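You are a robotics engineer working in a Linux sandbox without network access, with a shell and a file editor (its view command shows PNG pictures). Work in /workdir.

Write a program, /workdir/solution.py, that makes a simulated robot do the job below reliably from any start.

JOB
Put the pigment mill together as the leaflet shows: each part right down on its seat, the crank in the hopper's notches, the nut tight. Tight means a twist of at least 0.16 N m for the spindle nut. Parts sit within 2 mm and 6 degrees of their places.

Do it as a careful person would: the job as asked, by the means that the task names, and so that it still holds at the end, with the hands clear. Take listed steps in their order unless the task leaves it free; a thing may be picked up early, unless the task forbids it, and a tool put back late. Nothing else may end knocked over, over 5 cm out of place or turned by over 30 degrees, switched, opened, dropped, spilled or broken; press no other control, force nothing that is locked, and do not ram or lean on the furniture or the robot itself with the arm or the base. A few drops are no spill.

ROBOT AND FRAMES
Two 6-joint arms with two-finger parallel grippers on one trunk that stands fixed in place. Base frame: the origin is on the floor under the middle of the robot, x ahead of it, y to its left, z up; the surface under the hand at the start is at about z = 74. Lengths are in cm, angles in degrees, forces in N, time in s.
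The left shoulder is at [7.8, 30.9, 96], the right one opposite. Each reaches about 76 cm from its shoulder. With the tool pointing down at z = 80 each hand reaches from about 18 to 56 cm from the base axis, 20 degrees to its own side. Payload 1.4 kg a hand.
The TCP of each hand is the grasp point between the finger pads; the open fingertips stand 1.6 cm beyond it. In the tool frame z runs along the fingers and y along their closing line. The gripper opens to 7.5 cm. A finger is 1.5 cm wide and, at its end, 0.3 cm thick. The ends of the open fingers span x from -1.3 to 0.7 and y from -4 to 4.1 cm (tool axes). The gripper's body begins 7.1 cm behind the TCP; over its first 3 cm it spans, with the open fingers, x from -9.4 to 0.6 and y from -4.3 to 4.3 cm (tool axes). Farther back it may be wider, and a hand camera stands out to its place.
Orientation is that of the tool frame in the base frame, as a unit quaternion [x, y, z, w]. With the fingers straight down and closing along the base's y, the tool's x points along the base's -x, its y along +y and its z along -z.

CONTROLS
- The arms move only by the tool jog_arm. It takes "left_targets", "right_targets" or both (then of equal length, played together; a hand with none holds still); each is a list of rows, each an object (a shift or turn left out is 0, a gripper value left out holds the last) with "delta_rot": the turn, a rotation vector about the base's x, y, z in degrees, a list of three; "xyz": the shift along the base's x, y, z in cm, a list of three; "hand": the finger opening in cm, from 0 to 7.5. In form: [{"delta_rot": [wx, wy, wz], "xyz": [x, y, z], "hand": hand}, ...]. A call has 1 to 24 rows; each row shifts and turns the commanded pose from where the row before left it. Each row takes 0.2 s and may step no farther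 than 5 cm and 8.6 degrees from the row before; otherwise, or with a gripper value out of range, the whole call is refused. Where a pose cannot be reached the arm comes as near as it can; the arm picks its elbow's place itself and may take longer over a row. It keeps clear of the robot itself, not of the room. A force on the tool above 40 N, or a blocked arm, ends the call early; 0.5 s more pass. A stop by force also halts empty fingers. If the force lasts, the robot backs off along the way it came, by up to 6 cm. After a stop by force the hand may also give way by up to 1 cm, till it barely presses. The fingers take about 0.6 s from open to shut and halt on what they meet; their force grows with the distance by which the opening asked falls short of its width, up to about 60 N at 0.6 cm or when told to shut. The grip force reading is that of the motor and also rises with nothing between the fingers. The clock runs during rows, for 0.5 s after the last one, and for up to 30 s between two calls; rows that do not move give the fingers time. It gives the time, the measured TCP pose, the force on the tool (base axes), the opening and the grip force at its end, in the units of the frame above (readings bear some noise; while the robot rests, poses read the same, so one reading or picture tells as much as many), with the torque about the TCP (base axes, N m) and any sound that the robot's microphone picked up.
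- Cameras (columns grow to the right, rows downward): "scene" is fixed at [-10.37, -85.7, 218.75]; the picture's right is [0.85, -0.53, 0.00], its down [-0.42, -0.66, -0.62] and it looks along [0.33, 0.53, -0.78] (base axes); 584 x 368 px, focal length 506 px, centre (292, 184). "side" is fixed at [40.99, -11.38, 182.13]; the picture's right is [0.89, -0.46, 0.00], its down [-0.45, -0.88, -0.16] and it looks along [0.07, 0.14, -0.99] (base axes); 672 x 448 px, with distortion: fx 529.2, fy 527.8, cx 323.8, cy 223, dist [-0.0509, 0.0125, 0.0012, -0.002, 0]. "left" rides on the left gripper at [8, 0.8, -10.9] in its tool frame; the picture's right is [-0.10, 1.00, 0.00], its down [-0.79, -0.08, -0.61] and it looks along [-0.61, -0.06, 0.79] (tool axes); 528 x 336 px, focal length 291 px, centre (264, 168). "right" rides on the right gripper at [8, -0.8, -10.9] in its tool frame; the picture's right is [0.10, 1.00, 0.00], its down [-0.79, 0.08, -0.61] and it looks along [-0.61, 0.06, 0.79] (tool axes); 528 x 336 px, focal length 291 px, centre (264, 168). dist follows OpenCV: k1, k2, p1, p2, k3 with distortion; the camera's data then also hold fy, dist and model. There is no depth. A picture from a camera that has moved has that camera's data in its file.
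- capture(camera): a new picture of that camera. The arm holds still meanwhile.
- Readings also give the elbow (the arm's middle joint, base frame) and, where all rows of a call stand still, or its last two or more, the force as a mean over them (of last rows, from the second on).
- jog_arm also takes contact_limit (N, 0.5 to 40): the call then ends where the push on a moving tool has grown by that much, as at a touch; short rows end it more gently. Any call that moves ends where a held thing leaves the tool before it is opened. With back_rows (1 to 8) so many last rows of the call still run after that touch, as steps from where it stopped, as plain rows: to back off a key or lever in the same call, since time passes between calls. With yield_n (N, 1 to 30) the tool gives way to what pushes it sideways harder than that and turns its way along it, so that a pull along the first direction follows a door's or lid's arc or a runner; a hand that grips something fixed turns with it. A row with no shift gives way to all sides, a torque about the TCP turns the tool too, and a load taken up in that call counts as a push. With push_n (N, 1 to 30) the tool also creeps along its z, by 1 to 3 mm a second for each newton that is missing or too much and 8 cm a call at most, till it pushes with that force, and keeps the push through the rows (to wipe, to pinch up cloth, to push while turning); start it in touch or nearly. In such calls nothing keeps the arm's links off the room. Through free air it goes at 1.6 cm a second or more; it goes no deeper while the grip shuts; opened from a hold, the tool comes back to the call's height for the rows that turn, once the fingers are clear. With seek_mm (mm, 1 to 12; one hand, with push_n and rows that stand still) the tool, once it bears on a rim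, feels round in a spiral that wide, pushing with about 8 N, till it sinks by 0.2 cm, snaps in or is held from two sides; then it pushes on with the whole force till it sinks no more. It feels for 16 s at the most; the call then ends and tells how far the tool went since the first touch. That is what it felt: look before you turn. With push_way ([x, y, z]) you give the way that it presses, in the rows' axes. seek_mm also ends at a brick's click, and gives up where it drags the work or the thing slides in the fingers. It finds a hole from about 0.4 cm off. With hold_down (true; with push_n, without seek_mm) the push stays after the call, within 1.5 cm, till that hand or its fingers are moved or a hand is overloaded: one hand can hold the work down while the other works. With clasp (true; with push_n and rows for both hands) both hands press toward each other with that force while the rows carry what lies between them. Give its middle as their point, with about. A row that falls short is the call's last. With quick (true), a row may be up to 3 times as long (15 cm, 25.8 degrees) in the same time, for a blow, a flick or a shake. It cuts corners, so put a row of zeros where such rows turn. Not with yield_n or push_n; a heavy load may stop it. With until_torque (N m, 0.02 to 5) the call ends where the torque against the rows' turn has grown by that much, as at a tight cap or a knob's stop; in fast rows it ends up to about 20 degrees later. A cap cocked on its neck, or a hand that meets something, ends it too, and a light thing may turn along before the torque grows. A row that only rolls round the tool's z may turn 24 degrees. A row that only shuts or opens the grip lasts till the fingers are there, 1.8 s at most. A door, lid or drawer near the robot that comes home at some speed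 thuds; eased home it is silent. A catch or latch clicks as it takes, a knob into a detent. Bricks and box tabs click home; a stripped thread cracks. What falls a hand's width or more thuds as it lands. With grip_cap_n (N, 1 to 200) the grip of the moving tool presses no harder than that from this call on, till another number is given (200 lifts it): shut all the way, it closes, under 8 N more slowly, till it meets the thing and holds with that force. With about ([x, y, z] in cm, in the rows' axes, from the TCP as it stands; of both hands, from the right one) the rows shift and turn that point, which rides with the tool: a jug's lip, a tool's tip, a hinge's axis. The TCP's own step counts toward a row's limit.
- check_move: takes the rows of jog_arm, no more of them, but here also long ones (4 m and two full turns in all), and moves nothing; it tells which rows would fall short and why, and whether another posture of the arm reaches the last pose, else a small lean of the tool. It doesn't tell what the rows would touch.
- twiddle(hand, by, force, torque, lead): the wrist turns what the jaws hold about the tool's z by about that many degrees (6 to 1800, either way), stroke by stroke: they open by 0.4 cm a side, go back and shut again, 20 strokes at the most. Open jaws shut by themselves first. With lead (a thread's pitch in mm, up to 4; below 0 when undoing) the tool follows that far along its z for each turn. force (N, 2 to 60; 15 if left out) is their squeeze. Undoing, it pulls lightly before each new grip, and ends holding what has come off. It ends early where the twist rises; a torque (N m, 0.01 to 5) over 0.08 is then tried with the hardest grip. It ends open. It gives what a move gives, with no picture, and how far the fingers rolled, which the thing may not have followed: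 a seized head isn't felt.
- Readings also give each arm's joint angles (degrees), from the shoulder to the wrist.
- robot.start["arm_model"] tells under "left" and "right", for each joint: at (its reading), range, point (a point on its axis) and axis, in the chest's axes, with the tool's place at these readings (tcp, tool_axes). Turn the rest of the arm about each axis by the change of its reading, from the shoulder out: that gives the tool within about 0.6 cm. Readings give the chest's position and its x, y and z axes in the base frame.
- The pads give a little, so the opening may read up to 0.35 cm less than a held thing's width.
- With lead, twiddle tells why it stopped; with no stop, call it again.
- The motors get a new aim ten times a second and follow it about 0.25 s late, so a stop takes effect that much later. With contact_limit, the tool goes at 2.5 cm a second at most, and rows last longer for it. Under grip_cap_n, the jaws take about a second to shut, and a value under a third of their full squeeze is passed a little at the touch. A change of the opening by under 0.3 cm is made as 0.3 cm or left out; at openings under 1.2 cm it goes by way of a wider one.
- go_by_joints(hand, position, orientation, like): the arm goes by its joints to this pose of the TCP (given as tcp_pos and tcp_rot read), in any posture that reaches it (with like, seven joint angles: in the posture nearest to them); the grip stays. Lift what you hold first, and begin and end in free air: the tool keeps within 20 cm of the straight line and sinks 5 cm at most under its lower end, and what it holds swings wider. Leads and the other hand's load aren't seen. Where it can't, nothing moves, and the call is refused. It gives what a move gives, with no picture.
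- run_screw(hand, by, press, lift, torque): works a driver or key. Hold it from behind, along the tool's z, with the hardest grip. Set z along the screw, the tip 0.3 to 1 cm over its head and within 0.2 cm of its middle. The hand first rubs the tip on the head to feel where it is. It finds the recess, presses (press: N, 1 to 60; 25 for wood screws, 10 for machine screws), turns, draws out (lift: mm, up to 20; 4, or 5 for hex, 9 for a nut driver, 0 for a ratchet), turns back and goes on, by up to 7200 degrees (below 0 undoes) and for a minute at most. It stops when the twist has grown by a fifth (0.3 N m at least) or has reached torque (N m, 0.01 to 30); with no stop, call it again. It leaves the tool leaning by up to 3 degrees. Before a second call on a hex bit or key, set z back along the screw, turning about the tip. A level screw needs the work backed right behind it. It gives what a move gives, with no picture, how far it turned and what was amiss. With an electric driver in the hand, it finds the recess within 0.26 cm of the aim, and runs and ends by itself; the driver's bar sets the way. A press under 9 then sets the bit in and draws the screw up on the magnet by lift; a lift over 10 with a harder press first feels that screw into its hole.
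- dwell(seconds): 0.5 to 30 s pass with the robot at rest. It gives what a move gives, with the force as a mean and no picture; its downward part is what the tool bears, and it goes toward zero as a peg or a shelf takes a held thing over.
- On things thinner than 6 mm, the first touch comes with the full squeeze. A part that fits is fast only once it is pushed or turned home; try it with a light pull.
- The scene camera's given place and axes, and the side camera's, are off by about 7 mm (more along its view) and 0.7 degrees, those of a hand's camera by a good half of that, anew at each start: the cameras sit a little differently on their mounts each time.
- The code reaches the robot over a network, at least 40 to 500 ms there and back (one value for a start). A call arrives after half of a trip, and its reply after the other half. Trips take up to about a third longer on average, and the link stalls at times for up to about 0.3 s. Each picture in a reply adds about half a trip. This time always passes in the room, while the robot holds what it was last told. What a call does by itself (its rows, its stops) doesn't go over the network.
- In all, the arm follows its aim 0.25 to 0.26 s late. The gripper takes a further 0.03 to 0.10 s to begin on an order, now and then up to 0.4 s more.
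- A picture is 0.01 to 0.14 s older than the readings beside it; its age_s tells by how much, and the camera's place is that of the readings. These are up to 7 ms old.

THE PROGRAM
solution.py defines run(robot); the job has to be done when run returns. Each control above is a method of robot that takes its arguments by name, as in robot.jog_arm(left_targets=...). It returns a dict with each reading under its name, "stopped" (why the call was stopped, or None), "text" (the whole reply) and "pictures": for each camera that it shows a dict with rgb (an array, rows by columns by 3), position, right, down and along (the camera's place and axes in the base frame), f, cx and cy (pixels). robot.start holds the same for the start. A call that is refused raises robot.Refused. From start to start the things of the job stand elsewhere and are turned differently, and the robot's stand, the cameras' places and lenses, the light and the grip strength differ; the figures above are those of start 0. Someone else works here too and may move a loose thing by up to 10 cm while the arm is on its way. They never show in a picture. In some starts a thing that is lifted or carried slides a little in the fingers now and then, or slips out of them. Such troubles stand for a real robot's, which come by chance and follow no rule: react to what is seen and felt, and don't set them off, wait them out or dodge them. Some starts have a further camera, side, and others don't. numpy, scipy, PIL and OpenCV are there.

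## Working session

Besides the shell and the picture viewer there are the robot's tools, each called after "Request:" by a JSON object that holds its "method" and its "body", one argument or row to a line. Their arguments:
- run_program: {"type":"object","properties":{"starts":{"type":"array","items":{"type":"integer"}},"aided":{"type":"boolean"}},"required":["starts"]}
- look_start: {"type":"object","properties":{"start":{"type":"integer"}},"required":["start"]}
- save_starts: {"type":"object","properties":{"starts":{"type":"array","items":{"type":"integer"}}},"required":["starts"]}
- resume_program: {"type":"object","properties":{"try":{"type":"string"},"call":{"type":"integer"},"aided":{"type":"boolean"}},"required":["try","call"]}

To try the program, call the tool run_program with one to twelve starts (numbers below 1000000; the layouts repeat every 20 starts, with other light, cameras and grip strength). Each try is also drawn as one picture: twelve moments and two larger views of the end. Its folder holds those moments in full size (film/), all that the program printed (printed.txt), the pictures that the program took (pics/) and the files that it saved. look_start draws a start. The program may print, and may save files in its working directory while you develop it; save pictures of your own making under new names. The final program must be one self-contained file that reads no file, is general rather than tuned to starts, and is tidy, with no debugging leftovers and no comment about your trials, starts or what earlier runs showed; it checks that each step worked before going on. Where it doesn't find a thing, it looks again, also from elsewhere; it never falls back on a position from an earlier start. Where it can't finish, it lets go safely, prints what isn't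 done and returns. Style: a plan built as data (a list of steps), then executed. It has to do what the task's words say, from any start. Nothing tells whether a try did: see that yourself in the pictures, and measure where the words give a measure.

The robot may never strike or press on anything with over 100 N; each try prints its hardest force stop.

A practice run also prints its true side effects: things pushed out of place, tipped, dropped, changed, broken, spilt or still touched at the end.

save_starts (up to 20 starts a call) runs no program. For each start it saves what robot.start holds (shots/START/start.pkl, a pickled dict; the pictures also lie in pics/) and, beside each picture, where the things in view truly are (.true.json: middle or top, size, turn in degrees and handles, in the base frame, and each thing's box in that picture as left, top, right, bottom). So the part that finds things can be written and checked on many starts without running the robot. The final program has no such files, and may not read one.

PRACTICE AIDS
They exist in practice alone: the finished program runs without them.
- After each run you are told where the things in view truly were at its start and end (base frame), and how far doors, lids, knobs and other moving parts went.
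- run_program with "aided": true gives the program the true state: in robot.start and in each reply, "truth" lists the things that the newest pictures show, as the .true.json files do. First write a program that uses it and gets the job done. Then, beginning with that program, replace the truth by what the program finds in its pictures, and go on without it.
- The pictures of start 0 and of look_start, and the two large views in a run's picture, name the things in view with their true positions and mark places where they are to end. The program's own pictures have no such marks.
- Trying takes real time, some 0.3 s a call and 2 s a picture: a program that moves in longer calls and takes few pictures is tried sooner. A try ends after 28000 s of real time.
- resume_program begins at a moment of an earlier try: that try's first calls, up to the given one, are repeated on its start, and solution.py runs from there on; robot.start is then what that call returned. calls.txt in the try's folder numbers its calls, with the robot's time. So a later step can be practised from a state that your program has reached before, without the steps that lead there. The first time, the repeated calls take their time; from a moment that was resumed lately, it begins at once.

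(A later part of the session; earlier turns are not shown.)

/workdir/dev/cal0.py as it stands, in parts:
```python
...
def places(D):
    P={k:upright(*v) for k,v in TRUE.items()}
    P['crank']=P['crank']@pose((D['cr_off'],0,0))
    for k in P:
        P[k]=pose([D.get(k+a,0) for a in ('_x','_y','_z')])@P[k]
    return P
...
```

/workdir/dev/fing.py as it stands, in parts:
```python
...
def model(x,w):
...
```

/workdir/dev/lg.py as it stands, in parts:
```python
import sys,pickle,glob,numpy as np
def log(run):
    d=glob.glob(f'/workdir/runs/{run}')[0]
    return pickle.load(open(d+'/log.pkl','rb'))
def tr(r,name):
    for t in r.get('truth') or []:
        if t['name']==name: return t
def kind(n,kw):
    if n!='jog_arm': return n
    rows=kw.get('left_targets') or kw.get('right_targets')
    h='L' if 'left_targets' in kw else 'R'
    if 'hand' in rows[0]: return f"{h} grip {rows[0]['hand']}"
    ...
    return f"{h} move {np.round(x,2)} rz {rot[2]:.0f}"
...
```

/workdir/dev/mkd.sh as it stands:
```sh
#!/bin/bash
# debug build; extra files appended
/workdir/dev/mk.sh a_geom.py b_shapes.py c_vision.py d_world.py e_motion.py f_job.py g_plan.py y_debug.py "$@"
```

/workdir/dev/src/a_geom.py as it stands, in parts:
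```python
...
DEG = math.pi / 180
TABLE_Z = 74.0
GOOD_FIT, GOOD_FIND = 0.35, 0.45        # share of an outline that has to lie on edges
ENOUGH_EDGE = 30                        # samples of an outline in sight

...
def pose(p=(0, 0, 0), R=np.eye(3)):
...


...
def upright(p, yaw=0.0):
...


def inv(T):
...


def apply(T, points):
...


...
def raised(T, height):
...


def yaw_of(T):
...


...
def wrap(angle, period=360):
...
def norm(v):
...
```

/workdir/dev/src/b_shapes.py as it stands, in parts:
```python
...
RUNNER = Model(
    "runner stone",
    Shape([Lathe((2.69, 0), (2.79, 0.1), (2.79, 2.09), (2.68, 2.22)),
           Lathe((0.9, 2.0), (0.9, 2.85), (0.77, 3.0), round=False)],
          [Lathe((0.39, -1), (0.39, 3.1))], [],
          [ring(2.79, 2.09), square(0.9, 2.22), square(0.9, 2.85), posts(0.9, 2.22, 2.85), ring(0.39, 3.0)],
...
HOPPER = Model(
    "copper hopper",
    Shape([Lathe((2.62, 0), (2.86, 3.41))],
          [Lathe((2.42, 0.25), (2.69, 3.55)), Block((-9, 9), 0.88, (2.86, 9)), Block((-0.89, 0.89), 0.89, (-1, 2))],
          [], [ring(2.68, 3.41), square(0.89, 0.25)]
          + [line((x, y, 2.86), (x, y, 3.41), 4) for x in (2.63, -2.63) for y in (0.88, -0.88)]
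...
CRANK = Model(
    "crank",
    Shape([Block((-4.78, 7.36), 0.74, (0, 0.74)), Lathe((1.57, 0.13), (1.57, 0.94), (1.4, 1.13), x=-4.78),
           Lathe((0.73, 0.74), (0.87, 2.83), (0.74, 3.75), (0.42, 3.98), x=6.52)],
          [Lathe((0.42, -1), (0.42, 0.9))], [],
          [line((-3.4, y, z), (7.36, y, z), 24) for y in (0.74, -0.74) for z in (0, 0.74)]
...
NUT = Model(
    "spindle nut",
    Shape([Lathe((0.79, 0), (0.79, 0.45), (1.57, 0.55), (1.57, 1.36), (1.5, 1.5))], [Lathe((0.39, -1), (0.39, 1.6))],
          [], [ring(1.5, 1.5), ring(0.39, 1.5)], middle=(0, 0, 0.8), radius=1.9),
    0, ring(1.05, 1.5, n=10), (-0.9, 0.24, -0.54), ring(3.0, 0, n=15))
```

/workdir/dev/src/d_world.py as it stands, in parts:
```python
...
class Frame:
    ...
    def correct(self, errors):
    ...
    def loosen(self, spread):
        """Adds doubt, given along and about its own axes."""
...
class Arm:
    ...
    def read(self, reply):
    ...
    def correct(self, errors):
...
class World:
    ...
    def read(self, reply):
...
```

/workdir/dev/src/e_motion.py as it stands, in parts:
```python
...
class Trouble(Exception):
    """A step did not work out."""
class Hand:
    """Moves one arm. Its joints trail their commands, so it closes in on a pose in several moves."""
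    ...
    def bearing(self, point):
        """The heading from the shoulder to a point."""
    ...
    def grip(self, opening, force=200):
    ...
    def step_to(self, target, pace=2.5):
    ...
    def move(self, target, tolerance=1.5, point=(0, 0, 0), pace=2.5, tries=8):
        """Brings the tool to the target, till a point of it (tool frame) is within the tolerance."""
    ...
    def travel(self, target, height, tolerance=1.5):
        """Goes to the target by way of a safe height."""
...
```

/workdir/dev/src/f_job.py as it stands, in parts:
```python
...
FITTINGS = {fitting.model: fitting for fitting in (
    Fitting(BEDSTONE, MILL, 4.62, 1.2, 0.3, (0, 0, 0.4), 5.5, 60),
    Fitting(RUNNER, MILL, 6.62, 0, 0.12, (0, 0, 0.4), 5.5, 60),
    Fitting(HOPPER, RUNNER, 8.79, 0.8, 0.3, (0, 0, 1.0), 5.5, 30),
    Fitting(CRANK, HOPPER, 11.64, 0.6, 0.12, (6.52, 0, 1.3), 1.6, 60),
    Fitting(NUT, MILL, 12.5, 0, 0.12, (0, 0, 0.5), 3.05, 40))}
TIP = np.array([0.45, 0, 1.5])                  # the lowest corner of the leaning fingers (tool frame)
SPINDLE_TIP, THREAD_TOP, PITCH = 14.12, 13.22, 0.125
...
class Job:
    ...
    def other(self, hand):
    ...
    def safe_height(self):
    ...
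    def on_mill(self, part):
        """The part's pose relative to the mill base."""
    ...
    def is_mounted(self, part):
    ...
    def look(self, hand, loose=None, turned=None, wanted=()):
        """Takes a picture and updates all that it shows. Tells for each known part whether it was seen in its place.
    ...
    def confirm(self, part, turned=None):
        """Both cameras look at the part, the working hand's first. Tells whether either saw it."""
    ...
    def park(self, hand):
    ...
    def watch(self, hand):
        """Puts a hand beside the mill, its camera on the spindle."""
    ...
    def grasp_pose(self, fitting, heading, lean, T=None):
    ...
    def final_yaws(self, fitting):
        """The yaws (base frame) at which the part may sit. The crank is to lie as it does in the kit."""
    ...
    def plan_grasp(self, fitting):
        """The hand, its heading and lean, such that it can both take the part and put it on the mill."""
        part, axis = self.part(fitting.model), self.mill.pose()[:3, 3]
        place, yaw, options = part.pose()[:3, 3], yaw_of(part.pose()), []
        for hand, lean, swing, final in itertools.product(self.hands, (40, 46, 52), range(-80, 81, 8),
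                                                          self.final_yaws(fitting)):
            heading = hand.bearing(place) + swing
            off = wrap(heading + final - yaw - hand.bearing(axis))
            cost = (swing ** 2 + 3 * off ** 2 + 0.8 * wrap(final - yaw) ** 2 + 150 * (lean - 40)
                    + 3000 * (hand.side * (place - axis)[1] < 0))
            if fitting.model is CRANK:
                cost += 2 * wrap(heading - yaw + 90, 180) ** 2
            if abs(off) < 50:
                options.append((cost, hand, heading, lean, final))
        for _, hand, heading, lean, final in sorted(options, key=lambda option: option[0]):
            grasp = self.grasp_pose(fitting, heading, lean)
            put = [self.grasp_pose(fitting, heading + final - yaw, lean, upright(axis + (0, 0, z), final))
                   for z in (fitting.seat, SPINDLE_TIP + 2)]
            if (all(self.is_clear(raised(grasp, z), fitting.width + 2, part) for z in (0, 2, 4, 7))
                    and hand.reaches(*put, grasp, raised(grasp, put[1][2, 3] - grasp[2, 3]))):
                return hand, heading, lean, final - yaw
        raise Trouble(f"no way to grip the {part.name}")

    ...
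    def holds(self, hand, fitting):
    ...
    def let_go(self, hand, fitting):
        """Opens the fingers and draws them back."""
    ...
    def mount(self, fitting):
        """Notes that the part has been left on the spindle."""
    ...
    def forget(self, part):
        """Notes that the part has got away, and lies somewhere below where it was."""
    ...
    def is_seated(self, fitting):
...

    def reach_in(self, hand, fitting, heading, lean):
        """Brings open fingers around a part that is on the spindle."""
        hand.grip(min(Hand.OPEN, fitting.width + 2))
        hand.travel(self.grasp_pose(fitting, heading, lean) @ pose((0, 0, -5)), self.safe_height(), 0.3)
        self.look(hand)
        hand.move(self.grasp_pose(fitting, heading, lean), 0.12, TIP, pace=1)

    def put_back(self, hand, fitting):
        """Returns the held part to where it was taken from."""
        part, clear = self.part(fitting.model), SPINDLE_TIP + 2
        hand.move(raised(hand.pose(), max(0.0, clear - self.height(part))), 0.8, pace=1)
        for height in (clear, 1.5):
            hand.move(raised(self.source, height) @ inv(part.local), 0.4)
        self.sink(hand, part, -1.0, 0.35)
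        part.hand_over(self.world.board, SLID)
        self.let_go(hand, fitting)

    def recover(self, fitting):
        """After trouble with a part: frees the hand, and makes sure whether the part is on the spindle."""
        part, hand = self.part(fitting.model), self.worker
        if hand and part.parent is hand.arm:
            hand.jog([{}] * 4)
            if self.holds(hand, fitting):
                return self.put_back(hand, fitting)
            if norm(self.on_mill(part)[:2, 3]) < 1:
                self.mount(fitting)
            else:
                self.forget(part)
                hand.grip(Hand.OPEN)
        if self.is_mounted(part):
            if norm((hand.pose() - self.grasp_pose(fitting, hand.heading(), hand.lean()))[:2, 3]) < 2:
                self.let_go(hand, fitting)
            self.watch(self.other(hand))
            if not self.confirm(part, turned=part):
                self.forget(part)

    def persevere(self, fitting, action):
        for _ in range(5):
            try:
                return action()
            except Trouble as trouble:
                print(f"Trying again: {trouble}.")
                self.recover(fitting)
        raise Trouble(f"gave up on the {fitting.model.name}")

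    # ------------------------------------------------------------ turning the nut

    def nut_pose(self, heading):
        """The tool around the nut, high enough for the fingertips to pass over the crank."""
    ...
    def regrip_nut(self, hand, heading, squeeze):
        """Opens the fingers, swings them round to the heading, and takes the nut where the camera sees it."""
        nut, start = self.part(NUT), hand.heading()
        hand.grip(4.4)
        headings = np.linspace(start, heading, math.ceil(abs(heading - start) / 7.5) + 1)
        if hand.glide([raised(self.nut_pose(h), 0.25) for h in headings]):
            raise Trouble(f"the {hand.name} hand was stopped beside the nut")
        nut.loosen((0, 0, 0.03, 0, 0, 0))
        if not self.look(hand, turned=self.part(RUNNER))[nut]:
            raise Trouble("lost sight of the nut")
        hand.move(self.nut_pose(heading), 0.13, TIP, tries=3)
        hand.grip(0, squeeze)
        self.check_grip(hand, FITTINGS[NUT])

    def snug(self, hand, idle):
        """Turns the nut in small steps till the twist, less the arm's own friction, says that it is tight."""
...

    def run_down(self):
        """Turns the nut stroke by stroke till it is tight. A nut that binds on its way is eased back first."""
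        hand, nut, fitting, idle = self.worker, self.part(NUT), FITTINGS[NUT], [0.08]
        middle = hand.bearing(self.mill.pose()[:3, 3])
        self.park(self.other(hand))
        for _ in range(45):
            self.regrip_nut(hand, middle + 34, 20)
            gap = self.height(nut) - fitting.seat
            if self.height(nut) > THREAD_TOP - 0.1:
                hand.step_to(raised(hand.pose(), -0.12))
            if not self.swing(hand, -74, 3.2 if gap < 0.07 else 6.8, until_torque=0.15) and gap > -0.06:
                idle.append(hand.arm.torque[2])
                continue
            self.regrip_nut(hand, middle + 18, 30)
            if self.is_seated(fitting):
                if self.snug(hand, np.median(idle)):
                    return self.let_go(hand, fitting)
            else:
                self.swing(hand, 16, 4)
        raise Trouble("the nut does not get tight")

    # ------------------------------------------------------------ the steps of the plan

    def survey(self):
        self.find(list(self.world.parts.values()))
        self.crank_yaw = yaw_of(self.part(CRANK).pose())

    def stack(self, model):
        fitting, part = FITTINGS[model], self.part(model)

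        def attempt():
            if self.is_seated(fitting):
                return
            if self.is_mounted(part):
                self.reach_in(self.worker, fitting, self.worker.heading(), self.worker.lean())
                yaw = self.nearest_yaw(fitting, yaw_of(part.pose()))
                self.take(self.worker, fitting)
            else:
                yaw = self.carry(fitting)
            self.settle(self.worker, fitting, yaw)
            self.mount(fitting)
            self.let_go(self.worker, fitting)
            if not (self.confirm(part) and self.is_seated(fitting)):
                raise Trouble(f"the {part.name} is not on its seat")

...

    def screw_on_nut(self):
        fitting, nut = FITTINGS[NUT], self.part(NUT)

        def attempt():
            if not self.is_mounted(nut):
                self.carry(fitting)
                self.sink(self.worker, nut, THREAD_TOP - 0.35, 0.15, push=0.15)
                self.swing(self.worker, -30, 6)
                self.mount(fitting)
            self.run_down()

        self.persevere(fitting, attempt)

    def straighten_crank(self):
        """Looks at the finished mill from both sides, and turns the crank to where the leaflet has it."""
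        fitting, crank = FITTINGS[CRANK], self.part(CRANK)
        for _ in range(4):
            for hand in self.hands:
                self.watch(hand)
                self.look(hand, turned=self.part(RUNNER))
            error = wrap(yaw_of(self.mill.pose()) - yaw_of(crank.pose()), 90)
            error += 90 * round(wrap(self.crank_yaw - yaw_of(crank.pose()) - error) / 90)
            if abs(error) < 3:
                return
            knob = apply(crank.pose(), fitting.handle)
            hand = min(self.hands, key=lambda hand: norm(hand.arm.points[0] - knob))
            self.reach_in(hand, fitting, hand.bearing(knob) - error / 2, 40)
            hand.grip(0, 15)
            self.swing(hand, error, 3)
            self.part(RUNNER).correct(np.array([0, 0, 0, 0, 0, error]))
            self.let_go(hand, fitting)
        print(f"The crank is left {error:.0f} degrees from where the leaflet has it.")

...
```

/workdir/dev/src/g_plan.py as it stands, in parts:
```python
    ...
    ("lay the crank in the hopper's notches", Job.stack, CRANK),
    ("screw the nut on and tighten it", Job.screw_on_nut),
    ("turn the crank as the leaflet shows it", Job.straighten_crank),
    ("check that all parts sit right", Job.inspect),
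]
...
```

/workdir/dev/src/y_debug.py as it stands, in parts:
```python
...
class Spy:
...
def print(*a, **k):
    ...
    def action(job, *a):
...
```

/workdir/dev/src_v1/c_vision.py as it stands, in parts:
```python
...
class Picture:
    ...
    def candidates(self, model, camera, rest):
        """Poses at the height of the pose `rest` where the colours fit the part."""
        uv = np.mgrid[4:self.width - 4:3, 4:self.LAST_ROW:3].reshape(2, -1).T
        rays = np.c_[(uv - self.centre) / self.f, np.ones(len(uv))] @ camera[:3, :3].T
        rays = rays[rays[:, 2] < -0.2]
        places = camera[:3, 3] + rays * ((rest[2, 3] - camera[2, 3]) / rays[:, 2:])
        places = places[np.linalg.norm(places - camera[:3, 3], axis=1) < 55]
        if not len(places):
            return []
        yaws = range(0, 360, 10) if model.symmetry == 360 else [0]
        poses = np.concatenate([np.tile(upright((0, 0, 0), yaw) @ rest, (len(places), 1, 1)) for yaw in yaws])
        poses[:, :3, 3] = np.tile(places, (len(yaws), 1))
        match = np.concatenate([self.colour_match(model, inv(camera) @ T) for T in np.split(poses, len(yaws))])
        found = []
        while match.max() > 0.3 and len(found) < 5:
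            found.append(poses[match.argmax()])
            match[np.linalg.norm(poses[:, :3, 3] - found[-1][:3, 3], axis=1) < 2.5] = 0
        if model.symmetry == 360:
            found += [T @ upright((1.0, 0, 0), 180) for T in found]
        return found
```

```bash
cd /workdir/dev; python3 - <<'E'
from lg import *
import glob,os
st,L=log('014_start16')
for i in range(396,404):
    n,kw,r=L[i]; print(i+1,r.get('time_s'),kind(n,kw),r.get('right_grip_width'),r.get('right_finger_force'),r.get('stopped'))
E
cd /workdir/runs; for s in 0 1 2 3 9 11 12 13 16 18 19; do echo $s; grep -B1 "SAVED [1-4]" 014_start$s/dbg.txt | grep rel | cut -c14-150; grep straighten 014_start$s/dbg.txt | cut -c14-150; done
```

```text
397 None capture None None None
398 428.0 R move [-1.11 -0.32 -0.85] rz 2 4.35 0.1 None
399 429.0 R move [-0.87 -0.53 -1.01] rz -1 4.35 0.0 None
400 430.0 R move [-0.7  -0.45 -0.18] rz -1 4.35 0.1 None
401 433.4 R grip 0.0 0.08 2.2 None
402 434.7 R grip 4.449999999999999 4.43 0.0 None
403 436.5 R move [-2.   -3.    4.31] rz 1 4.47 0.0 None
404 437.9 R move [3.3  0.98 2.45] rz -1 4.47 0.1 None
0
    bedstone rel [ 0.   -0.01  4.62] yaw 3.3 (mill 3.3) tilt [ 0.   -0.02] TRUE [54.4, -2.0, 80.9] yaw -89.0 tilt 0 foot 79.9 F [ 3.6 -2.
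    runner stone rel [0.03 0.02 6.61] yaw -88.5 (mill 2.5) tilt [-0.04 -0.  ] TRUE [54.5, -2.0, 83.4] yaw -91.0 tilt 0 foot 81.9 F [ 0.  
    copper hopper rel [ 0.03 -0.03  8.78] yaw -89.5 (mill 2.7) tilt [0.27 0.39] TRUE [54.5, -2.1, 85.8] yaw -91.0 tilt 0 foot 84.1 F [ 4.
    crank rel [ 0.02  0.03 11.64] yaw -88.8 (mill 2.6) tilt [-0.12 -0.11] TRUE [54.5, -2.5, 88.9] yaw -91.0 tilt 0 foot 86.9 F [ 0.4 -0.2
 124 left straighten_crank mill 0.62 beds 0.53 Y:runn -89 runn 0.63 copp 0.62 cran 0.66 spin 0.48
 126 right straighten_crank mill 0.67 beds 0.44 Y:runn -88 runn 0.65 copp 0.67 cran 0.75 spin 0.58
1
    bedstone rel [-0.    0.01  4.63] yaw -1.7 (mill -1.6) tilt [-0.   -0.02] TRUE [54.4, -2.0, 80.9] yaw -91.0 tilt 0 foot 79.9 F [ 3.8 -
    runner stone rel [ 0.03 -0.01  6.63] yaw -91.8 (mill -2.1) tilt [-0.03 -0.02] TRUE [54.5, -2.0, 83.4] yaw -90.0 tilt 0 foot 81.9 F [ 
    copper hopper rel [ 0.05 -0.02  8.74] yaw -92.1 (mill -2.1) tilt [-0.29 -0.07] TRUE [54.5, -2.1, 85.8] yaw -90.0 tilt 0 foot 84.1 F [
    crank rel [ 0.01  0.05 11.63] yaw -89.0 (mill -2.2) tilt [-0.08 -0.09] TRUE [54.5, -2.4, 88.9] yaw -87.0 tilt 0 foot 86.9 F [ 0.  -1.
 122 left straighten_crank mill 0.65 beds 0.49 Y:runn -93 runn 0.61 copp 0.62 cran 0.68 spin 0.49
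 124 right straighten_crank mill 0.70 beds 0.56 Y:runn -92 runn 0.70 copp 0.68 cran 0.72 spin 0.58
2
    bedstone rel [-0.   -0.01  4.62] yaw -0.0 (mill -0.1) tilt [ 0.04 -0.02] TRUE [54.4, -2.0, 80.9] yaw -90.0 tilt 0 foot 79.9 F [ 4.2 -
    runner stone rel [0.03 0.   6.61] yaw -90.2 (mill -0.5) tilt [-0.  0.] TRUE [54.5, -2.0, 83.4] yaw -90.0 tilt 0 foot 81.9 F [-0.3  0.
    copper hopper rel [0.03 0.   8.78] yaw -89.4 (mill -0.4) tilt [0.03 0.09] TRUE [54.6, -2.0, 85.8] yaw -89.0 tilt 0 foot 84.1 F [ 3.4 
    crank rel [ 0.    0.04 11.63] yaw -87.0 (mill -0.2) tilt [-0.02 -0.1 ] TRUE [54.5, -2.4, 88.9] yaw -86.0 tilt 0 foot 86.9 F [ 0.6 -0.
 119 left straighten_crank mill 0.72 beds 0.52 Y:runn -91 runn 0.72 copp 0.70 cran 0.73 spin 0.54
 121 right straighten_crank mill 0.64 beds 0.47 Y:runn -90 runn 0.54 copp 0.56 cran 0.61 spin 0.53
3
    bedstone rel [-0.    0.01  4.62] yaw -2.0 (mill -2.9) tilt [-0.  0.] TRUE [54.4, -2.0, 80.9] yaw -93.0 tilt 0 foot 79.9 F [ 3.3 -2.1 
    runner stone rel [0.03 0.01 6.63] yaw -3.4 (mill -3.2) tilt [ 0.01 -0.03] TRUE [54.5, -2.0, 83.4] yaw -2.0 tilt 0 foot 81.9 F [ 0.6 -
    copper hopper rel [0.03 0.03 8.79] yaw -93.7 (mill -3.3) tilt [-0.01  0.14] TRUE [54.6, -2.0, 85.8] yaw -91.0 tilt 0 foot 84.1 F [ 5.
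    crank rel [ 0.    0.03 11.66] yaw -90.3 (mill -3.3) tilt [-0.04 -0.1 ] TRUE [54.5, -2.4, 88.9] yaw -89.0 tilt 0 foot 86.9 F [-0.5  0.
 127 left straighten_crank mill 0.67 beds 0.52 Y:runn -5 runn 0.68 copp 0.67 cran 0.71 spin 0.46
 129 right straighten_crank mill 0.56 beds 0.55 Y:runn -5 runn 0.54 copp 0.55 cran 0.62 spin 0.39
9
    bedstone rel [ 0.01 -0.01  4.62] yaw 2.3 (mill 1.6) tilt [ 0.   -0.01] TRUE [54.4, -2.0, 80.9] yaw -89.0 tilt 0 foot 79.9 F [ 4.6 -2.
    runner stone rel [0.03 0.01 6.61] yaw -87.5 (mill 1.2) tilt [-0.03 -0.01] TRUE [54.5, -2.0, 83.4] yaw -88.0 tilt 0 foot 81.9 F [-0.7 
    copper hopper rel [ 0.04 -0.02  8.78] yaw -87.5 (mill 1.3) tilt [0.03 0.16] TRUE [54.5, -2.1, 85.8] yaw -88.0 tilt 0 foot 84.1 F [ 4.
    crank rel [ 0.    0.01 11.64] yaw -87.6 (mill 1.1) tilt [-0.09 -0.11] TRUE [54.5, -2.5, 88.9] yaw -88.0 tilt 0 foot 86.9 F [-0.1 -0.4
 121 left straighten_crank mill 0.64 beds 0.54 Y:runn -86 runn 0.63 copp 0.65 cran 0.69 spin 0.42
 123 right straighten_crank mill 0.63 beds 0.50 Y:runn -85 runn 0.56 copp 0.57 cran 0.60 spin 0.52
 125 left straighten_crank mill 0.68 beds 0.56 Y:runn -88 runn 0.62 copp 0.61 cran 0.69 spin 0.55
 127 right straighten_crank mill 0.68 beds 0.55 Y:runn -87 runn 0.64 copp 0.65 cran 0.70 spin 0.52
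11
    bedstone rel [ 0.02 -0.01  4.62] yaw 1.7 (mill 1.5) tilt [0.01 0.  ] TRUE [54.4, -2.0, 80.9] yaw -89.0 tilt 0 foot 79.9 F [ 5.  -3.2 
    runner stone rel [0.02 0.01 6.64] yaw -87.9 (mill 1.0) tilt [-0.    0.01] TRUE [54.5, -2.0, 83.4] yaw -89.0 tilt 0 foot 81.9 F [ 0.4 
    copper hopper rel [ 0.03 -0.01  8.78] yaw -89.0 (mill 0.9) tilt [0.02 0.11] TRUE [54.5, -2.1, 85.8] yaw -89.0 tilt 0 foot 84.1 F [ 3.
    crank rel [ 0.02  0.04 11.63] yaw -85.1 (mill 0.7) tilt [-0.04 -0.06] TRUE [54.5, -2.4, 88.9] yaw -85.0 tilt 0 foot 86.9 F [ 0.9 -0.3
 117 left straighten_crank mill 0.69 beds 0.59 Y:runn -89 runn 0.69 copp 0.67 cran 0.73 spin 0.59
 119 right straighten_crank mill 0.58 beds 0.49 Y:runn -89 runn 0.56 copp 0.58 cran 0.67 spin 0.47
 121 left straighten_crank mill 0.71 beds 0.48 Y:runn -93 runn 0.68 copp 0.67 cran 0.72 spin 0.60
 123 right straighten_crank mill 0.59 beds 0.49 Y:runn -92 runn 0.56 copp 0.58 cran 0.66 spin 0.41
12
    bedstone rel [0.01 0.02 4.61] yaw 1.1 (mill -88.8) tilt [0.   0.02] TRUE [54.4, -2.0, 80.9] yaw -90.0 tilt 0 foot 79.9 F [ 5.  -3.1 -
    runner stone rel [-0.02  0.03  6.6 ] yaw -88.2 (mill -89.0) tilt [-0.01 -0.03] TRUE [54.5, -2.0, 83.4] yaw -89.0 tilt 0 foot 81.9 F [
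    copper hopper rel [-0.02  0.03  8.78] yaw -91.7 (mill -88.8) tilt [-0.08  0.01] TRUE [54.5, -2.0, 85.8] yaw -92.0 tilt 0 foot 84.1 F 
    crank rel [-0.04  0.01 11.64] yaw -90.0 (mill -88.7) tilt [ 0.06 -0.02] TRUE [54.5, -2.4, 88.9] yaw -90.0 tilt 0 foot 86.9 F [-0.1 -0
 129 left straighten_crank mill 0.73 beds 0.44 Y:runn -88 runn 0.74 copp 0.72 cran 0.75 spin 0.62
 131 right straighten_crank mill 0.74 beds 0.64 Y:runn -88 runn 0.71 copp 0.71 cran 0.75 spin 0.60
13
    bedstone rel [0.01 0.01 4.61] yaw -0.5 (mill -0.0) tilt [ 0. -0.] TRUE [54.4, -2.0, 80.9] yaw -90.0 tilt 0 foot 79.9 F [ 5.6 -2.6 -1.
    runner stone rel [0.03 0.02 6.6 ] yaw -89.7 (mill -0.1) tilt [-0.01  0.03] TRUE [54.5, -2.0, 83.4] yaw -89.0 tilt 0 foot 81.9 F [ 0.5
    copper hopper rel [ 0.02 -0.    8.78] yaw -88.5 (mill 0.3) tilt [0.01 0.09] TRUE [54.5, -2.1, 85.8] yaw -88.0 tilt 0 foot 84.1 F [ 5.
    crank rel [ 0.01  0.04 11.62] yaw -85.7 (mill 0.4) tilt [-0.04 -0.07] TRUE [54.5, -2.5, 88.9] yaw -85.0 tilt 0 foot 86.9 F [-0.7 -0.8
 136 left straighten_crank mill 0.75 beds 0.66 Y:runn -89 runn 0.73 copp 0.72 cran 0.78 spin 0.63
 138 right straighten_crank mill 0.74 beds 0.62 Y:runn -89 runn 0.72 copp 0.72 cran 0.77 spin 0.61
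 140 left straighten_crank mill 0.72 beds 0.61 Y:runn -92 runn 0.70 copp 0.71 cran 0.75 spin 0.59
 142 right straighten_crank mill 0.73 beds 0.61 Y:runn -92 runn 0.70 copp 0.68 cran 0.74 spin 0.62
16
    bedstone rel [ 0.02 -0.01  4.61] yaw 2.5 (mill 2.1) tilt [ 0.02 -0.02] TRUE [54.4, -2.0, 80.9] yaw -91.0 tilt 0 foot 79.9 F [ 4.1 -2.
    runner stone rel [0.02 0.01 6.62] yaw -86.1 (mill 2.1) tilt [-0.03 -0.03] TRUE [54.5, -2.0, 83.4] yaw -88.0 tilt 0 foot 81.9 F [ 1.8 
    copper hopper rel [0.02 0.   8.78] yaw -87.0 (mill 2.3) tilt [0.01 0.12] TRUE [54.5, -2.1, 85.8] yaw -89.0 tilt 0 foot 84.1 F [ 5.6 -
    crank rel [ 0.01  0.04 11.64] yaw -86.1 (mill 2.2) tilt [-0.02 -0.08] TRUE [54.5, -2.5, 88.9] yaw -88.0 tilt 0 foot 86.9 F [ 0.4 -0.5
 131 left straighten_crank mill 0.70 beds 0.52 Y:runn -87 runn 0.69 copp 0.69 cran 0.72 spin 0.60
 133 right straighten_crank mill 0.64 beds 0.53 Y:runn -86 runn 0.63 copp 0.63 cran 0.71 spin 0.50
18
    bedstone rel [ 0.02 -0.01  4.61] yaw 1.6 (mill 0.3) tilt [-0.01  0.  ] TRUE [54.5, -2.0, 80.9] yaw -90.0 tilt 0 foot 79.9 F [ 3.5 -2.
    runner stone rel [ 0.04 -0.01  6.63] yaw -90.2 (mill -0.1) tilt [-0.04 -0.02] TRUE [54.5, -2.0, 83.4] yaw -91.0 tilt 0 foot 81.9 F [ 
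    copper hopper rel [ 0.07 -0.01  8.75] yaw -90.6 (mill -0.2) tilt [-0.12  0.26] TRUE [54.6, -2.1, 85.8] yaw -91.0 tilt 0 foot 84.1 F [
    crank rel [-0.    0.02 11.65] yaw -88.5 (mill -0.2) tilt [-0.07 -0.1 ] TRUE [54.5, -2.4, 88.9] yaw -89.0 tilt 0 foot 86.9 F [-0.1  0.
 128 left straighten_crank mill 0.60 beds 0.53 Y:runn -91 runn 0.58 copp 0.59 cran 0.64 spin 0.48
 130 right straighten_crank mill 0.69 beds 0.45 Y:runn -91 runn 0.68 copp 0.67 cran 0.73 spin 0.58
19
    bedstone rel [-0.01  0.01  4.62] yaw 1.0 (mill 0.1) tilt [ 0.01 -0.03] TRUE [54.4, -2.0, 80.9] yaw -93.0 tilt 0 foot 79.9 F [ 4.2 -4.
    runner stone rel [0.03 0.01 6.61] yaw -90.3 (mill -0.5) tilt [-0.02  0.01] TRUE [54.5, -2.0, 83.4] yaw -90.0 tilt 0 foot 81.9 F [ 0.6
    copper hopper rel [0.04 0.   8.79] yaw -89.4 (mill 0.1) tilt [0.02 0.12] TRUE [54.5, -2.0, 85.8] yaw -89.0 tilt 0 foot 84.1 F [ 4.  -
    crank rel [-0.    0.   11.64] yaw -85.8 (mill -0.2) tilt [ 0.05 -0.08] TRUE [54.5, -2.5, 88.9] yaw -85.0 tilt 0 foot 86.9 F [-0.4 -0.
 122 left straighten_crank mill 0.69 beds 0.44 Y:runn -90 runn 0.68 copp 0.66 cran 0.71 spin 0.56
 124 right straighten_crank mill 0.71 beds 0.51 Y:runn -90 runn 0.70 copp 0.70 cran 0.75 spin 0.57
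 126 left straighten_crank mill 0.66 beds 0.52 Y:runn -94 runn 0.67 copp 0.64 cran 0.70 spin 0.56
 128 right straighten_crank mill 0.70 beds 0.54 Y:runn -93 runn 0.66 copp 0.69 cran 0.74 spin 0.59
```

```bash
cd /workdir/dev; python3 - <<'E'
from lg import *
import glob,os
st,L=log('014_start16')
for i in range(384,404):
    n,kw,r=L[i]; print(i+1,r.get('time_s'),kind(n,kw),r.get('right_grip_width'),r.get('right_finger_force'),r.get('right_tcp_pos'),r.get('right_wrist_force'),r.get('right_joint angles'),r.get('stopped'))
print(L[395][2]['text'][:1500])
print(L[397][2]['text'][:1500])
E
```

```text
385 406.9 R move [-0.2  -0.09 -0.43] rz 0 3.15 16.0 [54.4, -3.33, 89.01] [2.5, 1.0, 2.0] [24.1, 50.3, 0.0, 56.3, 45.6, 66.8, -28.6] None
386 409.7 R move [ 0.02  0.75 -0.1 ] rz -74 3.15 16.4 [54.35, -2.68, 89.13] [-6.4, -4.0, 1.6] [34.6, 52.8, 0.0, 51.1, 50.6, 116.8, 39.7] None
387 410.9 R grip 4.4 4.37 0.1 [54.61, -2.59, 89.05] [-6.4, -4.9, -1.6] [34.6, 53.9, 0.0, 49.4, 51.5, 117.4, 41.7] None
388 413.7 R move [ 0.06 -0.57  0.81] rz 75 4.37 0.0 [54.94, -3.34, 89.98] [-7.1, -2.7, -0.6] [24.0, 50.9, 0.0, 53.1, 47.4, 67.4, -27.8] None
389 None capture None None None None None None
390 415.7 R move [ 0.09  0.29 -0.43] rz 1 4.37 0.1 [54.24, -3.27, 89.41] [1.9, 1.6, 1.5] [24.1, 50.9, 0.0, 54.2, 48.0, 66.2, -29.9] None
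391 416.8 R move [ 0.67 -0.06  0.25] rz -2 4.37 0.1 [54.9, -3.1, 89.65] [-1.3, -1.4, 0.7] [24.1, 51.1, 0.0, 53.6, 46.9, 66.5, -29.7] None
392 417.7 R move [-0.46 -0.25  0.1 ] rz -1 4.37 0.1 [54.5, -3.26, 89.33] [7.1, 2.6, -0.5] [24.1, 50.7, 0.0, 54.9, 46.6, 66.6, -28.7] None
393 419.5 R grip 0.0 3.07 16.8 [54.59, -3.05, 89.68] [-1.9, 0.1, -0.2] [24.2, 50.9, 0.0, 53.9, 47.1, 66.6, -28.5] None
394 422.3 R move [ 0.34  0.69 -0.09] rz -73 3.07 16.8 [54.79, -2.75, 89.81] [-7.2, -4.9, 2.6] [34.6, 54.4, 0.0, 46.9, 53.2, 117.5, 38.5] None
395 423.4 R grip 4.4 4.37 0.1 [54.81, -2.74, 89.58] [-4.8, -4.4, -1.0] [34.6, 54.9, 0.0, 46.4, 53.7, 118.0, 40.4] None
396 426.2 R move [-0.18 -0.44  0.22] rz 74 4.35 0.0 [55.77, -2.95, 90.39] [-2.8, -1.0, 0.8] [23.7, 52.1, 0.0, 50.7, 47.0, 66.7, -27.1] None
397 None capture None None None None None None
398 428.0 R move [-1.11 -0.32 -0.85] rz 2 4.35 0.1 [55.43, -2.69, 90.25] [5.5, 0.6, 8.1] [23.9, 50.8, 0.0, 53.7, 45.0, 65.5, -29.6] None
399 429.0 R move [-0.87 -0.53 -1.01] rz -1 4.35 0.0 [55.35, -2.75, 90.01] [-0.7, -2.9, 12.5] [24.0, 51.3, 0.0, 52.9, 46.1, 65.8, -29.8] None
400 430.0 R move [-0.7  -0.45 -0.18] rz -1 4.35 0.1 [55.25, -2.82, 90.04] [0.7, -1.4, 9.3] [24.1, 50.7, 0.0, 54.0, 45.3, 66.5, -29.1] None
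401 433.4 R grip 0.0 0.08 2.2 [54.59, -2.57, 90.04] [2.8, 1.1, 14.0] [24.4, 50.5, 0.0, 54.1, 46.4, 66.0, -28.6] None
402 434.7 R grip 4.449999999999999 4.43 0.0 [55.8, -3.22, 90.06] [5.4, -0.9, 13.7] [24.1, 50.5, 0.0, 54.3, 44.4, 68.4, -29.0] None
403 436.5 R move [-2.   -3.    4.31] rz 1 4.47 0.0 [50.49, -7.26, 91.79] [6.6, 3.0, 0.3] [22.0, 42.8, 0.0, 61.2, 55.9, 66.9, -31.8] None
404 437.9 R move [3.3  0.98 2.45] rz -1 4.47 0.1 [53.08, -6.59, 93.96] [1.9, 0.7, -1.9] [21.5, 41.2, 0.0, 61.1, 49.6, 66.4, -31.5] None
time_s: 426.2
left_tcp_pos: [35.61, 28.6, 98.45]
left_tcp_rot: [-0.002, 0.992, -0.017, 0.126]
left_wrist_force: [0.7, 0.2, 0.1]
left_wrist_torque: [-0.03, 0.0, -0.01]
left_grip_width: 6.87
left_finger_force: 0.0
left_joint angles: [1.6, 1.4, 0.0, 101.5, 62.6, 88.5, 2.0]
left_elbow: [8.62, 29.89, 122.41]
right_tcp_pos: [55.77, -2.95, 90.39]
right_tcp_rot: [-0.454, 0.831, 0.187, 0.26]
right_wrist_force: [-2.8, -1.0, 0.8]
right_wrist_torque: [0.04, -0.05, -0.06]
right_grip_width: 4.35
right_finger_force: 0.0
right_joint angles: [23.7, 52.1, 0.0, 50.7, 47.0, 66.7, -27.1]
right_elbow: [26.9, -20.8, 112.2]
right joints allow a turn about the tool's z of: [150.0, -90.0]
chest position: [-0.02, -0.01, 96.0]
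chest axes: [[1.0, 0.0, 0.0], [0.0, 1.0, 0.0], [0.0, 0.0, 1.0]]
time_s: 428.0
left_tcp_pos: [35.61, 28.6, 98.45]
left_tcp_rot: [-0.002, 0.992, -0.017, 0.126]
left_wrist_force: [0.5, -0.2, 0.1]
left_wrist_torque: [-0.01, 0.03, 0.02]
left_grip_width: 6.87
left_finger_force: 0.0
left_joint angles: [1.6, 1.4, 0.0, 101.5, 62.6, 88.5, 2.0]
left_elbow: [8.62, 29.89, 122.41]
right_tcp_pos: [55.43, -2.69, 90.25]
right_tcp_rot: [-0.474, 0.817, 0.192, 0.267]
right_wrist_force: [5.5, 0.6, 8.1]
right_wrist_torque: [0.11, 0.07, -0.04]
right_grip_width: 4.35
right_finger_force: 0.1
right_joint angles: [23.9, 50.8, 0.0, 53.7, 45.0, 65.5, -29.6]
right_elbow: [26.51, -20.91, 112.7]
right joints allow a turn about the tool's z of: [150.0, -80.0]
chest position: [-0.03, -0.01, 96.0]
chest axes: [[1.0, 0.0, 0.0001], [0.0, 1.0, 0.0], [-0.0001, 0.0, 1.0]]
```

```bash
cd /workdir/dev; cp -r src src_v2; cd src; python3 - <<'E'
import re
def sub(f,a,b):
    s=open(f).read(); assert s.count(a)==1,(f,a,s.count(a)); open(f,'w').write(s.replace(a,b))
J='f_job.py'
sub(J,"(6.52, 0, 1.3), 1.6, 60)","(6.52, 0, 1.05), 1.6, 60)")
sub(J,"""        place, yaw, options = part.pose()[:3, 3], yaw_of(part.pose()), []
        for hand, lean, swing, final in itertools.product(self.hands, (40, 46, 52), range(-80, 81, 8),
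                                                          self.final_yaws(fitting)):
            heading = hand.bearing(place) + swing
            off = wrap(heading + final - yaw - hand.bearing(axis))
            cost = (swing ** 2 + 3 * off ** 2 + 0.8 * wrap(final - yaw) ** 2 + 150 * (lean - 40)
                    + 3000 * (hand.side * (place - axis)[1] < 0))
            if fitting.model is CRANK:
                cost += 2 * wrap(heading - yaw + 90, 180) ** 2
            if abs(off) < 50:
                options.append((cost, hand, heading, lean, final))
""","""        place, yaw, options = part.pose()[:3, 3], yaw_of(part.pose()), []
        for hand, lean, heading, final in itertools.product(self.hands, (40, 46, 52), yaw + np.arange(0, 360, 6),
                                                            self.final_yaws(fitting)):
            swing, off = wrap(heading - hand.bearing(place)), wrap(heading + final - yaw - hand.bearing(axis))
            cost = (swing ** 2 + 3 * off ** 2 + 0.8 * wrap(final - yaw) ** 2 + 150 * (lean - 40)
                    + 3000 * (hand.side * (place - axis)[1] < 0))
            if fitting.model is CRANK:      # it cannot roll in fingers that close along its arm
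                cost += 300 * abs(wrap(heading - yaw + 90, 180))
            if abs(swing) < 85 and abs(off) < 50:
                options.append((cost, hand, wrap(heading), lean, final))
""")
sub(J,'''        """Returns the held part to where it was taken from."""
        part, clear = self.part(fitting.model), SPINDLE_TIP + 2
        hand.move(raised(hand.pose(), max(0.0, clear - self.height(part))), 0.8, pace=1)
        for height in (clear, 1.5):
            hand.move(raised(self.source, height) @ inv(part.local), 0.4)
''','''        """Returns the held part to where it was taken from, on a slant that lays it flat if it droops."""
        part, clear = self.part(fitting.model), SPINDLE_TIP + 2
        hand.move(raised(hand.pose(), max(0.0, clear - self.height(part))), 0.8, pace=1)
        for back, height in ((1, clear), (1, 8), (0.4, 4), (0, 1.5)):
            hand.move(self.source @ pose((-back * fitting.handle[0], 0, height)) @ inv(part.local), 0.5, pace=1.5)
''')
sub(J,'''            if self.holds(hand, fitting):
                return self.put_back(hand, fitting)
            if norm(self.on_mill(part)[:2, 3]) < 1:
                self.mount(fitting)
            else:
                self.forget(part)
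                hand.grip(Hand.OPEN)
        if self.is_mounted(part):
            if norm((hand.pose() - self.grasp_pose(fitting, hand.heading(), hand.lean()))[:2, 3]) < 2:
                self.let_go(hand, fitting)
            self.watch(self.other(hand))
            if not self.confirm(part, turned=part):
                self.forget(part)

    def persevere(self, fitting, action):
        for _ in range(5):
            try:
                return action()
            except Trouble as trouble:
                print(f"Trying again: {trouble}.")
                self.recover(fitting)
        raise Trouble(f"gave up on the {fitting.model.name}")
''','''            if self.holds(hand, fitting):
                self.put_back(hand, fitting)
            elif norm(self.on_mill(part)[:2, 3]) < 1:
                self.mount(fitting)
            else:
                hand.grip(Hand.OPEN)
        if self.is_mounted(part):
            if norm((hand.pose() - self.grasp_pose(fitting, hand.heading(), hand.lean()))[:2, 3]) < 2:
                self.let_go(hand, fitting)
            self.watch(self.other(hand))
            if self.confirm(part, turned=part):
                return
        self.forget(part)

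    def persevere(self, fitting, action):
        for attempt in range(7):
            try:
                if attempt:
                    self.recover(fitting)
                return action()
            except Trouble as trouble:
                print(f"Trouble with the {fitting.model.name}: {trouble}.")
        raise Trouble(f"gave up on the {fitting.model.name}")
''')
sub(J,"hand.grip(4.4)","hand.grip(5.2)")
sub(J,'''        hand.move(self.nut_pose(heading), 0.13, TIP, tries=3)
        hand.grip(0, squeeze)
''','''        hand.move(self.nut_pose(heading), 0.13, TIP, tries=3)
        hand.move(self.nut_pose(heading), 0.4, TIP, tries=2)
        hand.grip(0, squeeze)
''')
s=open(J).read()
a=s.index("    def run_down(self):"); b=s.index("    # ------------------------------------------------------------ the steps of the plan")
s=s[:a]+'''    def run_down(self, gap):
        """Turns the nut stroke by stroke till it is this near to its seat or, with no gap, till it is tight."""
        hand, nut, fitting, idle = self.worker, self.part(NUT), FITTINGS[NUT], [0.08]
        middle = hand.bearing(self.mill.pose()[:3, 3])
        self.park(self.other(hand))
        if not self.is_at(hand, fitting):
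            self.reach_in(hand, fitting, self.nut_pose(middle))
        for _ in range(45):
            self.regrip_nut(hand, middle + 34, 20)
            left = self.height(nut) - fitting.seat
            if self.height(nut) > THREAD_TOP - 0.1:
                hand.step_to(raised(hand.pose(), -0.12))
            binds = self.swing(hand, -74, 6.8 if gap else 3.2, until_torque=0.15) or left < -0.06
            if gap and left < (0.2 if binds else gap):
                return self.let_go(hand, fitting)
            if not binds:
                idle.append(hand.arm.torque[2])
                continue
            self.regrip_nut(hand, middle + 18, 30)
            if not self.is_seated(fitting):
                self.swing(hand, 16, 4)
            elif not gap and self.snug(hand, np.median(idle)):
                return self.let_go(hand, fitting)
        raise Trouble("the nut does not go down")

'''+s[b:]
open(J,'w').write(s)
sub(J,'''    def reach_in(self, hand, fitting, heading, lean):
        """Brings open fingers around a part that is on the spindle."""
        hand.grip(min(Hand.OPEN, fitting.width + 2))
        hand.travel(self.grasp_pose(fitting, heading, lean) @ pose((0, 0, -5)), self.safe_height(), 0.3)
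        self.look(hand)
        hand.move(self.grasp_pose(fitting, heading, lean), 0.12, TIP, pace=1)
''','''    def is_at(self, hand, fitting):
        return norm(apply(hand.pose(), TIP) - apply(self.part(fitting.model).pose(), fitting.handle)) < 2

    def reach_in(self, hand, fitting, grasp):
        """Brings open fingers around a part that is on the spindle."""
        grasp = inv(self.mill.pose()) @ grasp
        hand.grip(min(Hand.OPEN, fitting.width + 2.2))
        hand.travel(self.mill.pose() @ grasp @ pose((0, 0, -5)), self.safe_height(), 0.3)
        self.look(hand)
        hand.move(self.mill.pose() @ grasp @ pose((0, 0, -1.5)), 0.3, TIP, pace=1)
        hand.move(self.mill.pose() @ grasp, 0.15, TIP, pace=1)
''')
sub(J,"if norm((hand.pose() - self.grasp_pose(fitting, hand.heading(), hand.lean()))[:2, 3]) < 2:","if self.is_at(hand, fitting):")
sub(J,"self.reach_in(self.worker, fitting, self.worker.heading(), self.worker.lean())","self.reach_in(self.worker, fitting, self.grasp_pose(fitting, self.worker.heading(), self.worker.lean()))")
sub(J,'''            self.run_down()

        self.persevere(fitting, attempt)
''','''            self.run_down(0.17)

        self.persevere(fitting, attempt)

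    def tighten_nut(self):
        self.persevere(FITTINGS[NUT], lambda: self.run_down(0))
''')
sub(J,'''"""Looks at the finished mill from both sides, and turns the crank to where the leaflet has it."""''','''"""Looks at the mill from both sides, and turns the crank by its knob to where the leaflet has it."""''')
sub(J,'''            if abs(error) < 3:
                return
''','''            if abs(error) < 2.5:
                return
''')
sub(J,'''            self.reach_in(hand, fitting, hand.bearing(knob) - error / 2, 40)
            hand.grip(0, 15)
            self.swing(hand, error, 3)
            self.part(RUNNER).correct(np.array([0, 0, 0, 0, 0, error]))
            self.let_go(hand, fitting)
''','''            self.reach_in(hand, fitting, raised(self.grasp_pose(fitting, hand.bearing(knob) - error / 2, 40), 0.6))
            hand.grip(0, 15)
            goal = self.mill.pose() @ upright((0, 0, 0), error) @ inv(self.mill.pose()) @ hand.pose()
            self.swing(hand, error, 3)
            hand.move(goal, 0.12, tries=2)
            self.let_go(hand, fitting)
            play = np.clip(error, -3, 3)
            for part, angle in ((crank, play), (self.part(HOPPER), 0), (self.part(RUNNER), error - play)):
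                part.correct(np.array([0, 0, 0, 0, 0, angle]))
                part.loosen((0, 0, 0, 0, 0, 3))
''')
sub('g_plan.py','''    ("screw the nut on and tighten it", Job.screw_on_nut),
    ("turn the crank as the leaflet shows it", Job.straighten_crank),
''','''    ("screw the nut onto the spindle", Job.screw_on_nut),
    ("turn the crank as the leaflet shows it", Job.straighten_crank),
    ("tighten the nut", Job.tighten_nut),
''')
sub('c_vision.py',"places = places[np.linalg.norm(places - camera[:3, 3], axis=1) < 55]","places = places[(np.linalg.norm(places - camera[:3, 3], axis=1) < 55) & (places[:, 0] < FARTHEST_X)]")
sub('a_geom.py',"TABLE_Z = 74.0\n","TABLE_Z = 74.0\nFARTHEST_X = 75.0                       # nothing farther ahead is within reach\n")
E
/workdir/dev/mkd.sh; sed -n '/def recover/,/def persevere/p' f_job.py
```

```text
1633 solution.py
    def recover(self, fitting):
        """After trouble with a part: frees the hand, and makes sure whether the part is on the spindle."""
        part, hand = self.part(fitting.model), self.worker
        if hand and part.parent is hand.arm:
            hand.jog([{}] * 4)
            if self.holds(hand, fitting):
                self.put_back(hand, fitting)
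            elif norm(self.on_mill(part)[:2, 3]) < 1:
                self.mount(fitting)
            else:
                hand.grip(Hand.OPEN)
        if self.is_mounted(part):
            if self.is_at(hand, fitting):
                self.let_go(hand, fitting)
            self.watch(self.other(hand))
            if self.confirm(part, turned=part):
                return
        self.forget(part)

    def persevere(self, fitting, action):
```

```bash
cd /workdir/dev/src; python3 - <<'E'
def sub(f,a,b):
    s=open(f).read(); assert s.count(a)==1,(f,a,s.count(a)); open(f,'w').write(s.replace(a,b))
J='f_job.py'
sub(J,'''            self.run_down(0.17)

        self.persevere(fitting, attempt)

    def tighten_nut(self):
        self.persevere(FITTINGS[NUT], lambda: self.run_down(0))
''','''            self.run_down(gap)

        self.persevere(fitting, attempt)
''')
sub(J,"def screw_on_nut(self):","def screw_nut(self, gap):")
sub('g_plan.py',"Job.screw_on_nut)","Job.screw_nut, 0.17)")
sub('g_plan.py',"Job.tighten_nut)","Job.screw_nut, 0)")
sub('y_debug.py',"        if a:\n","        if a and isinstance(a[0], Model):\n")
E
/workdir/dev/mkd.sh
```

```text
1630 solution.py
```

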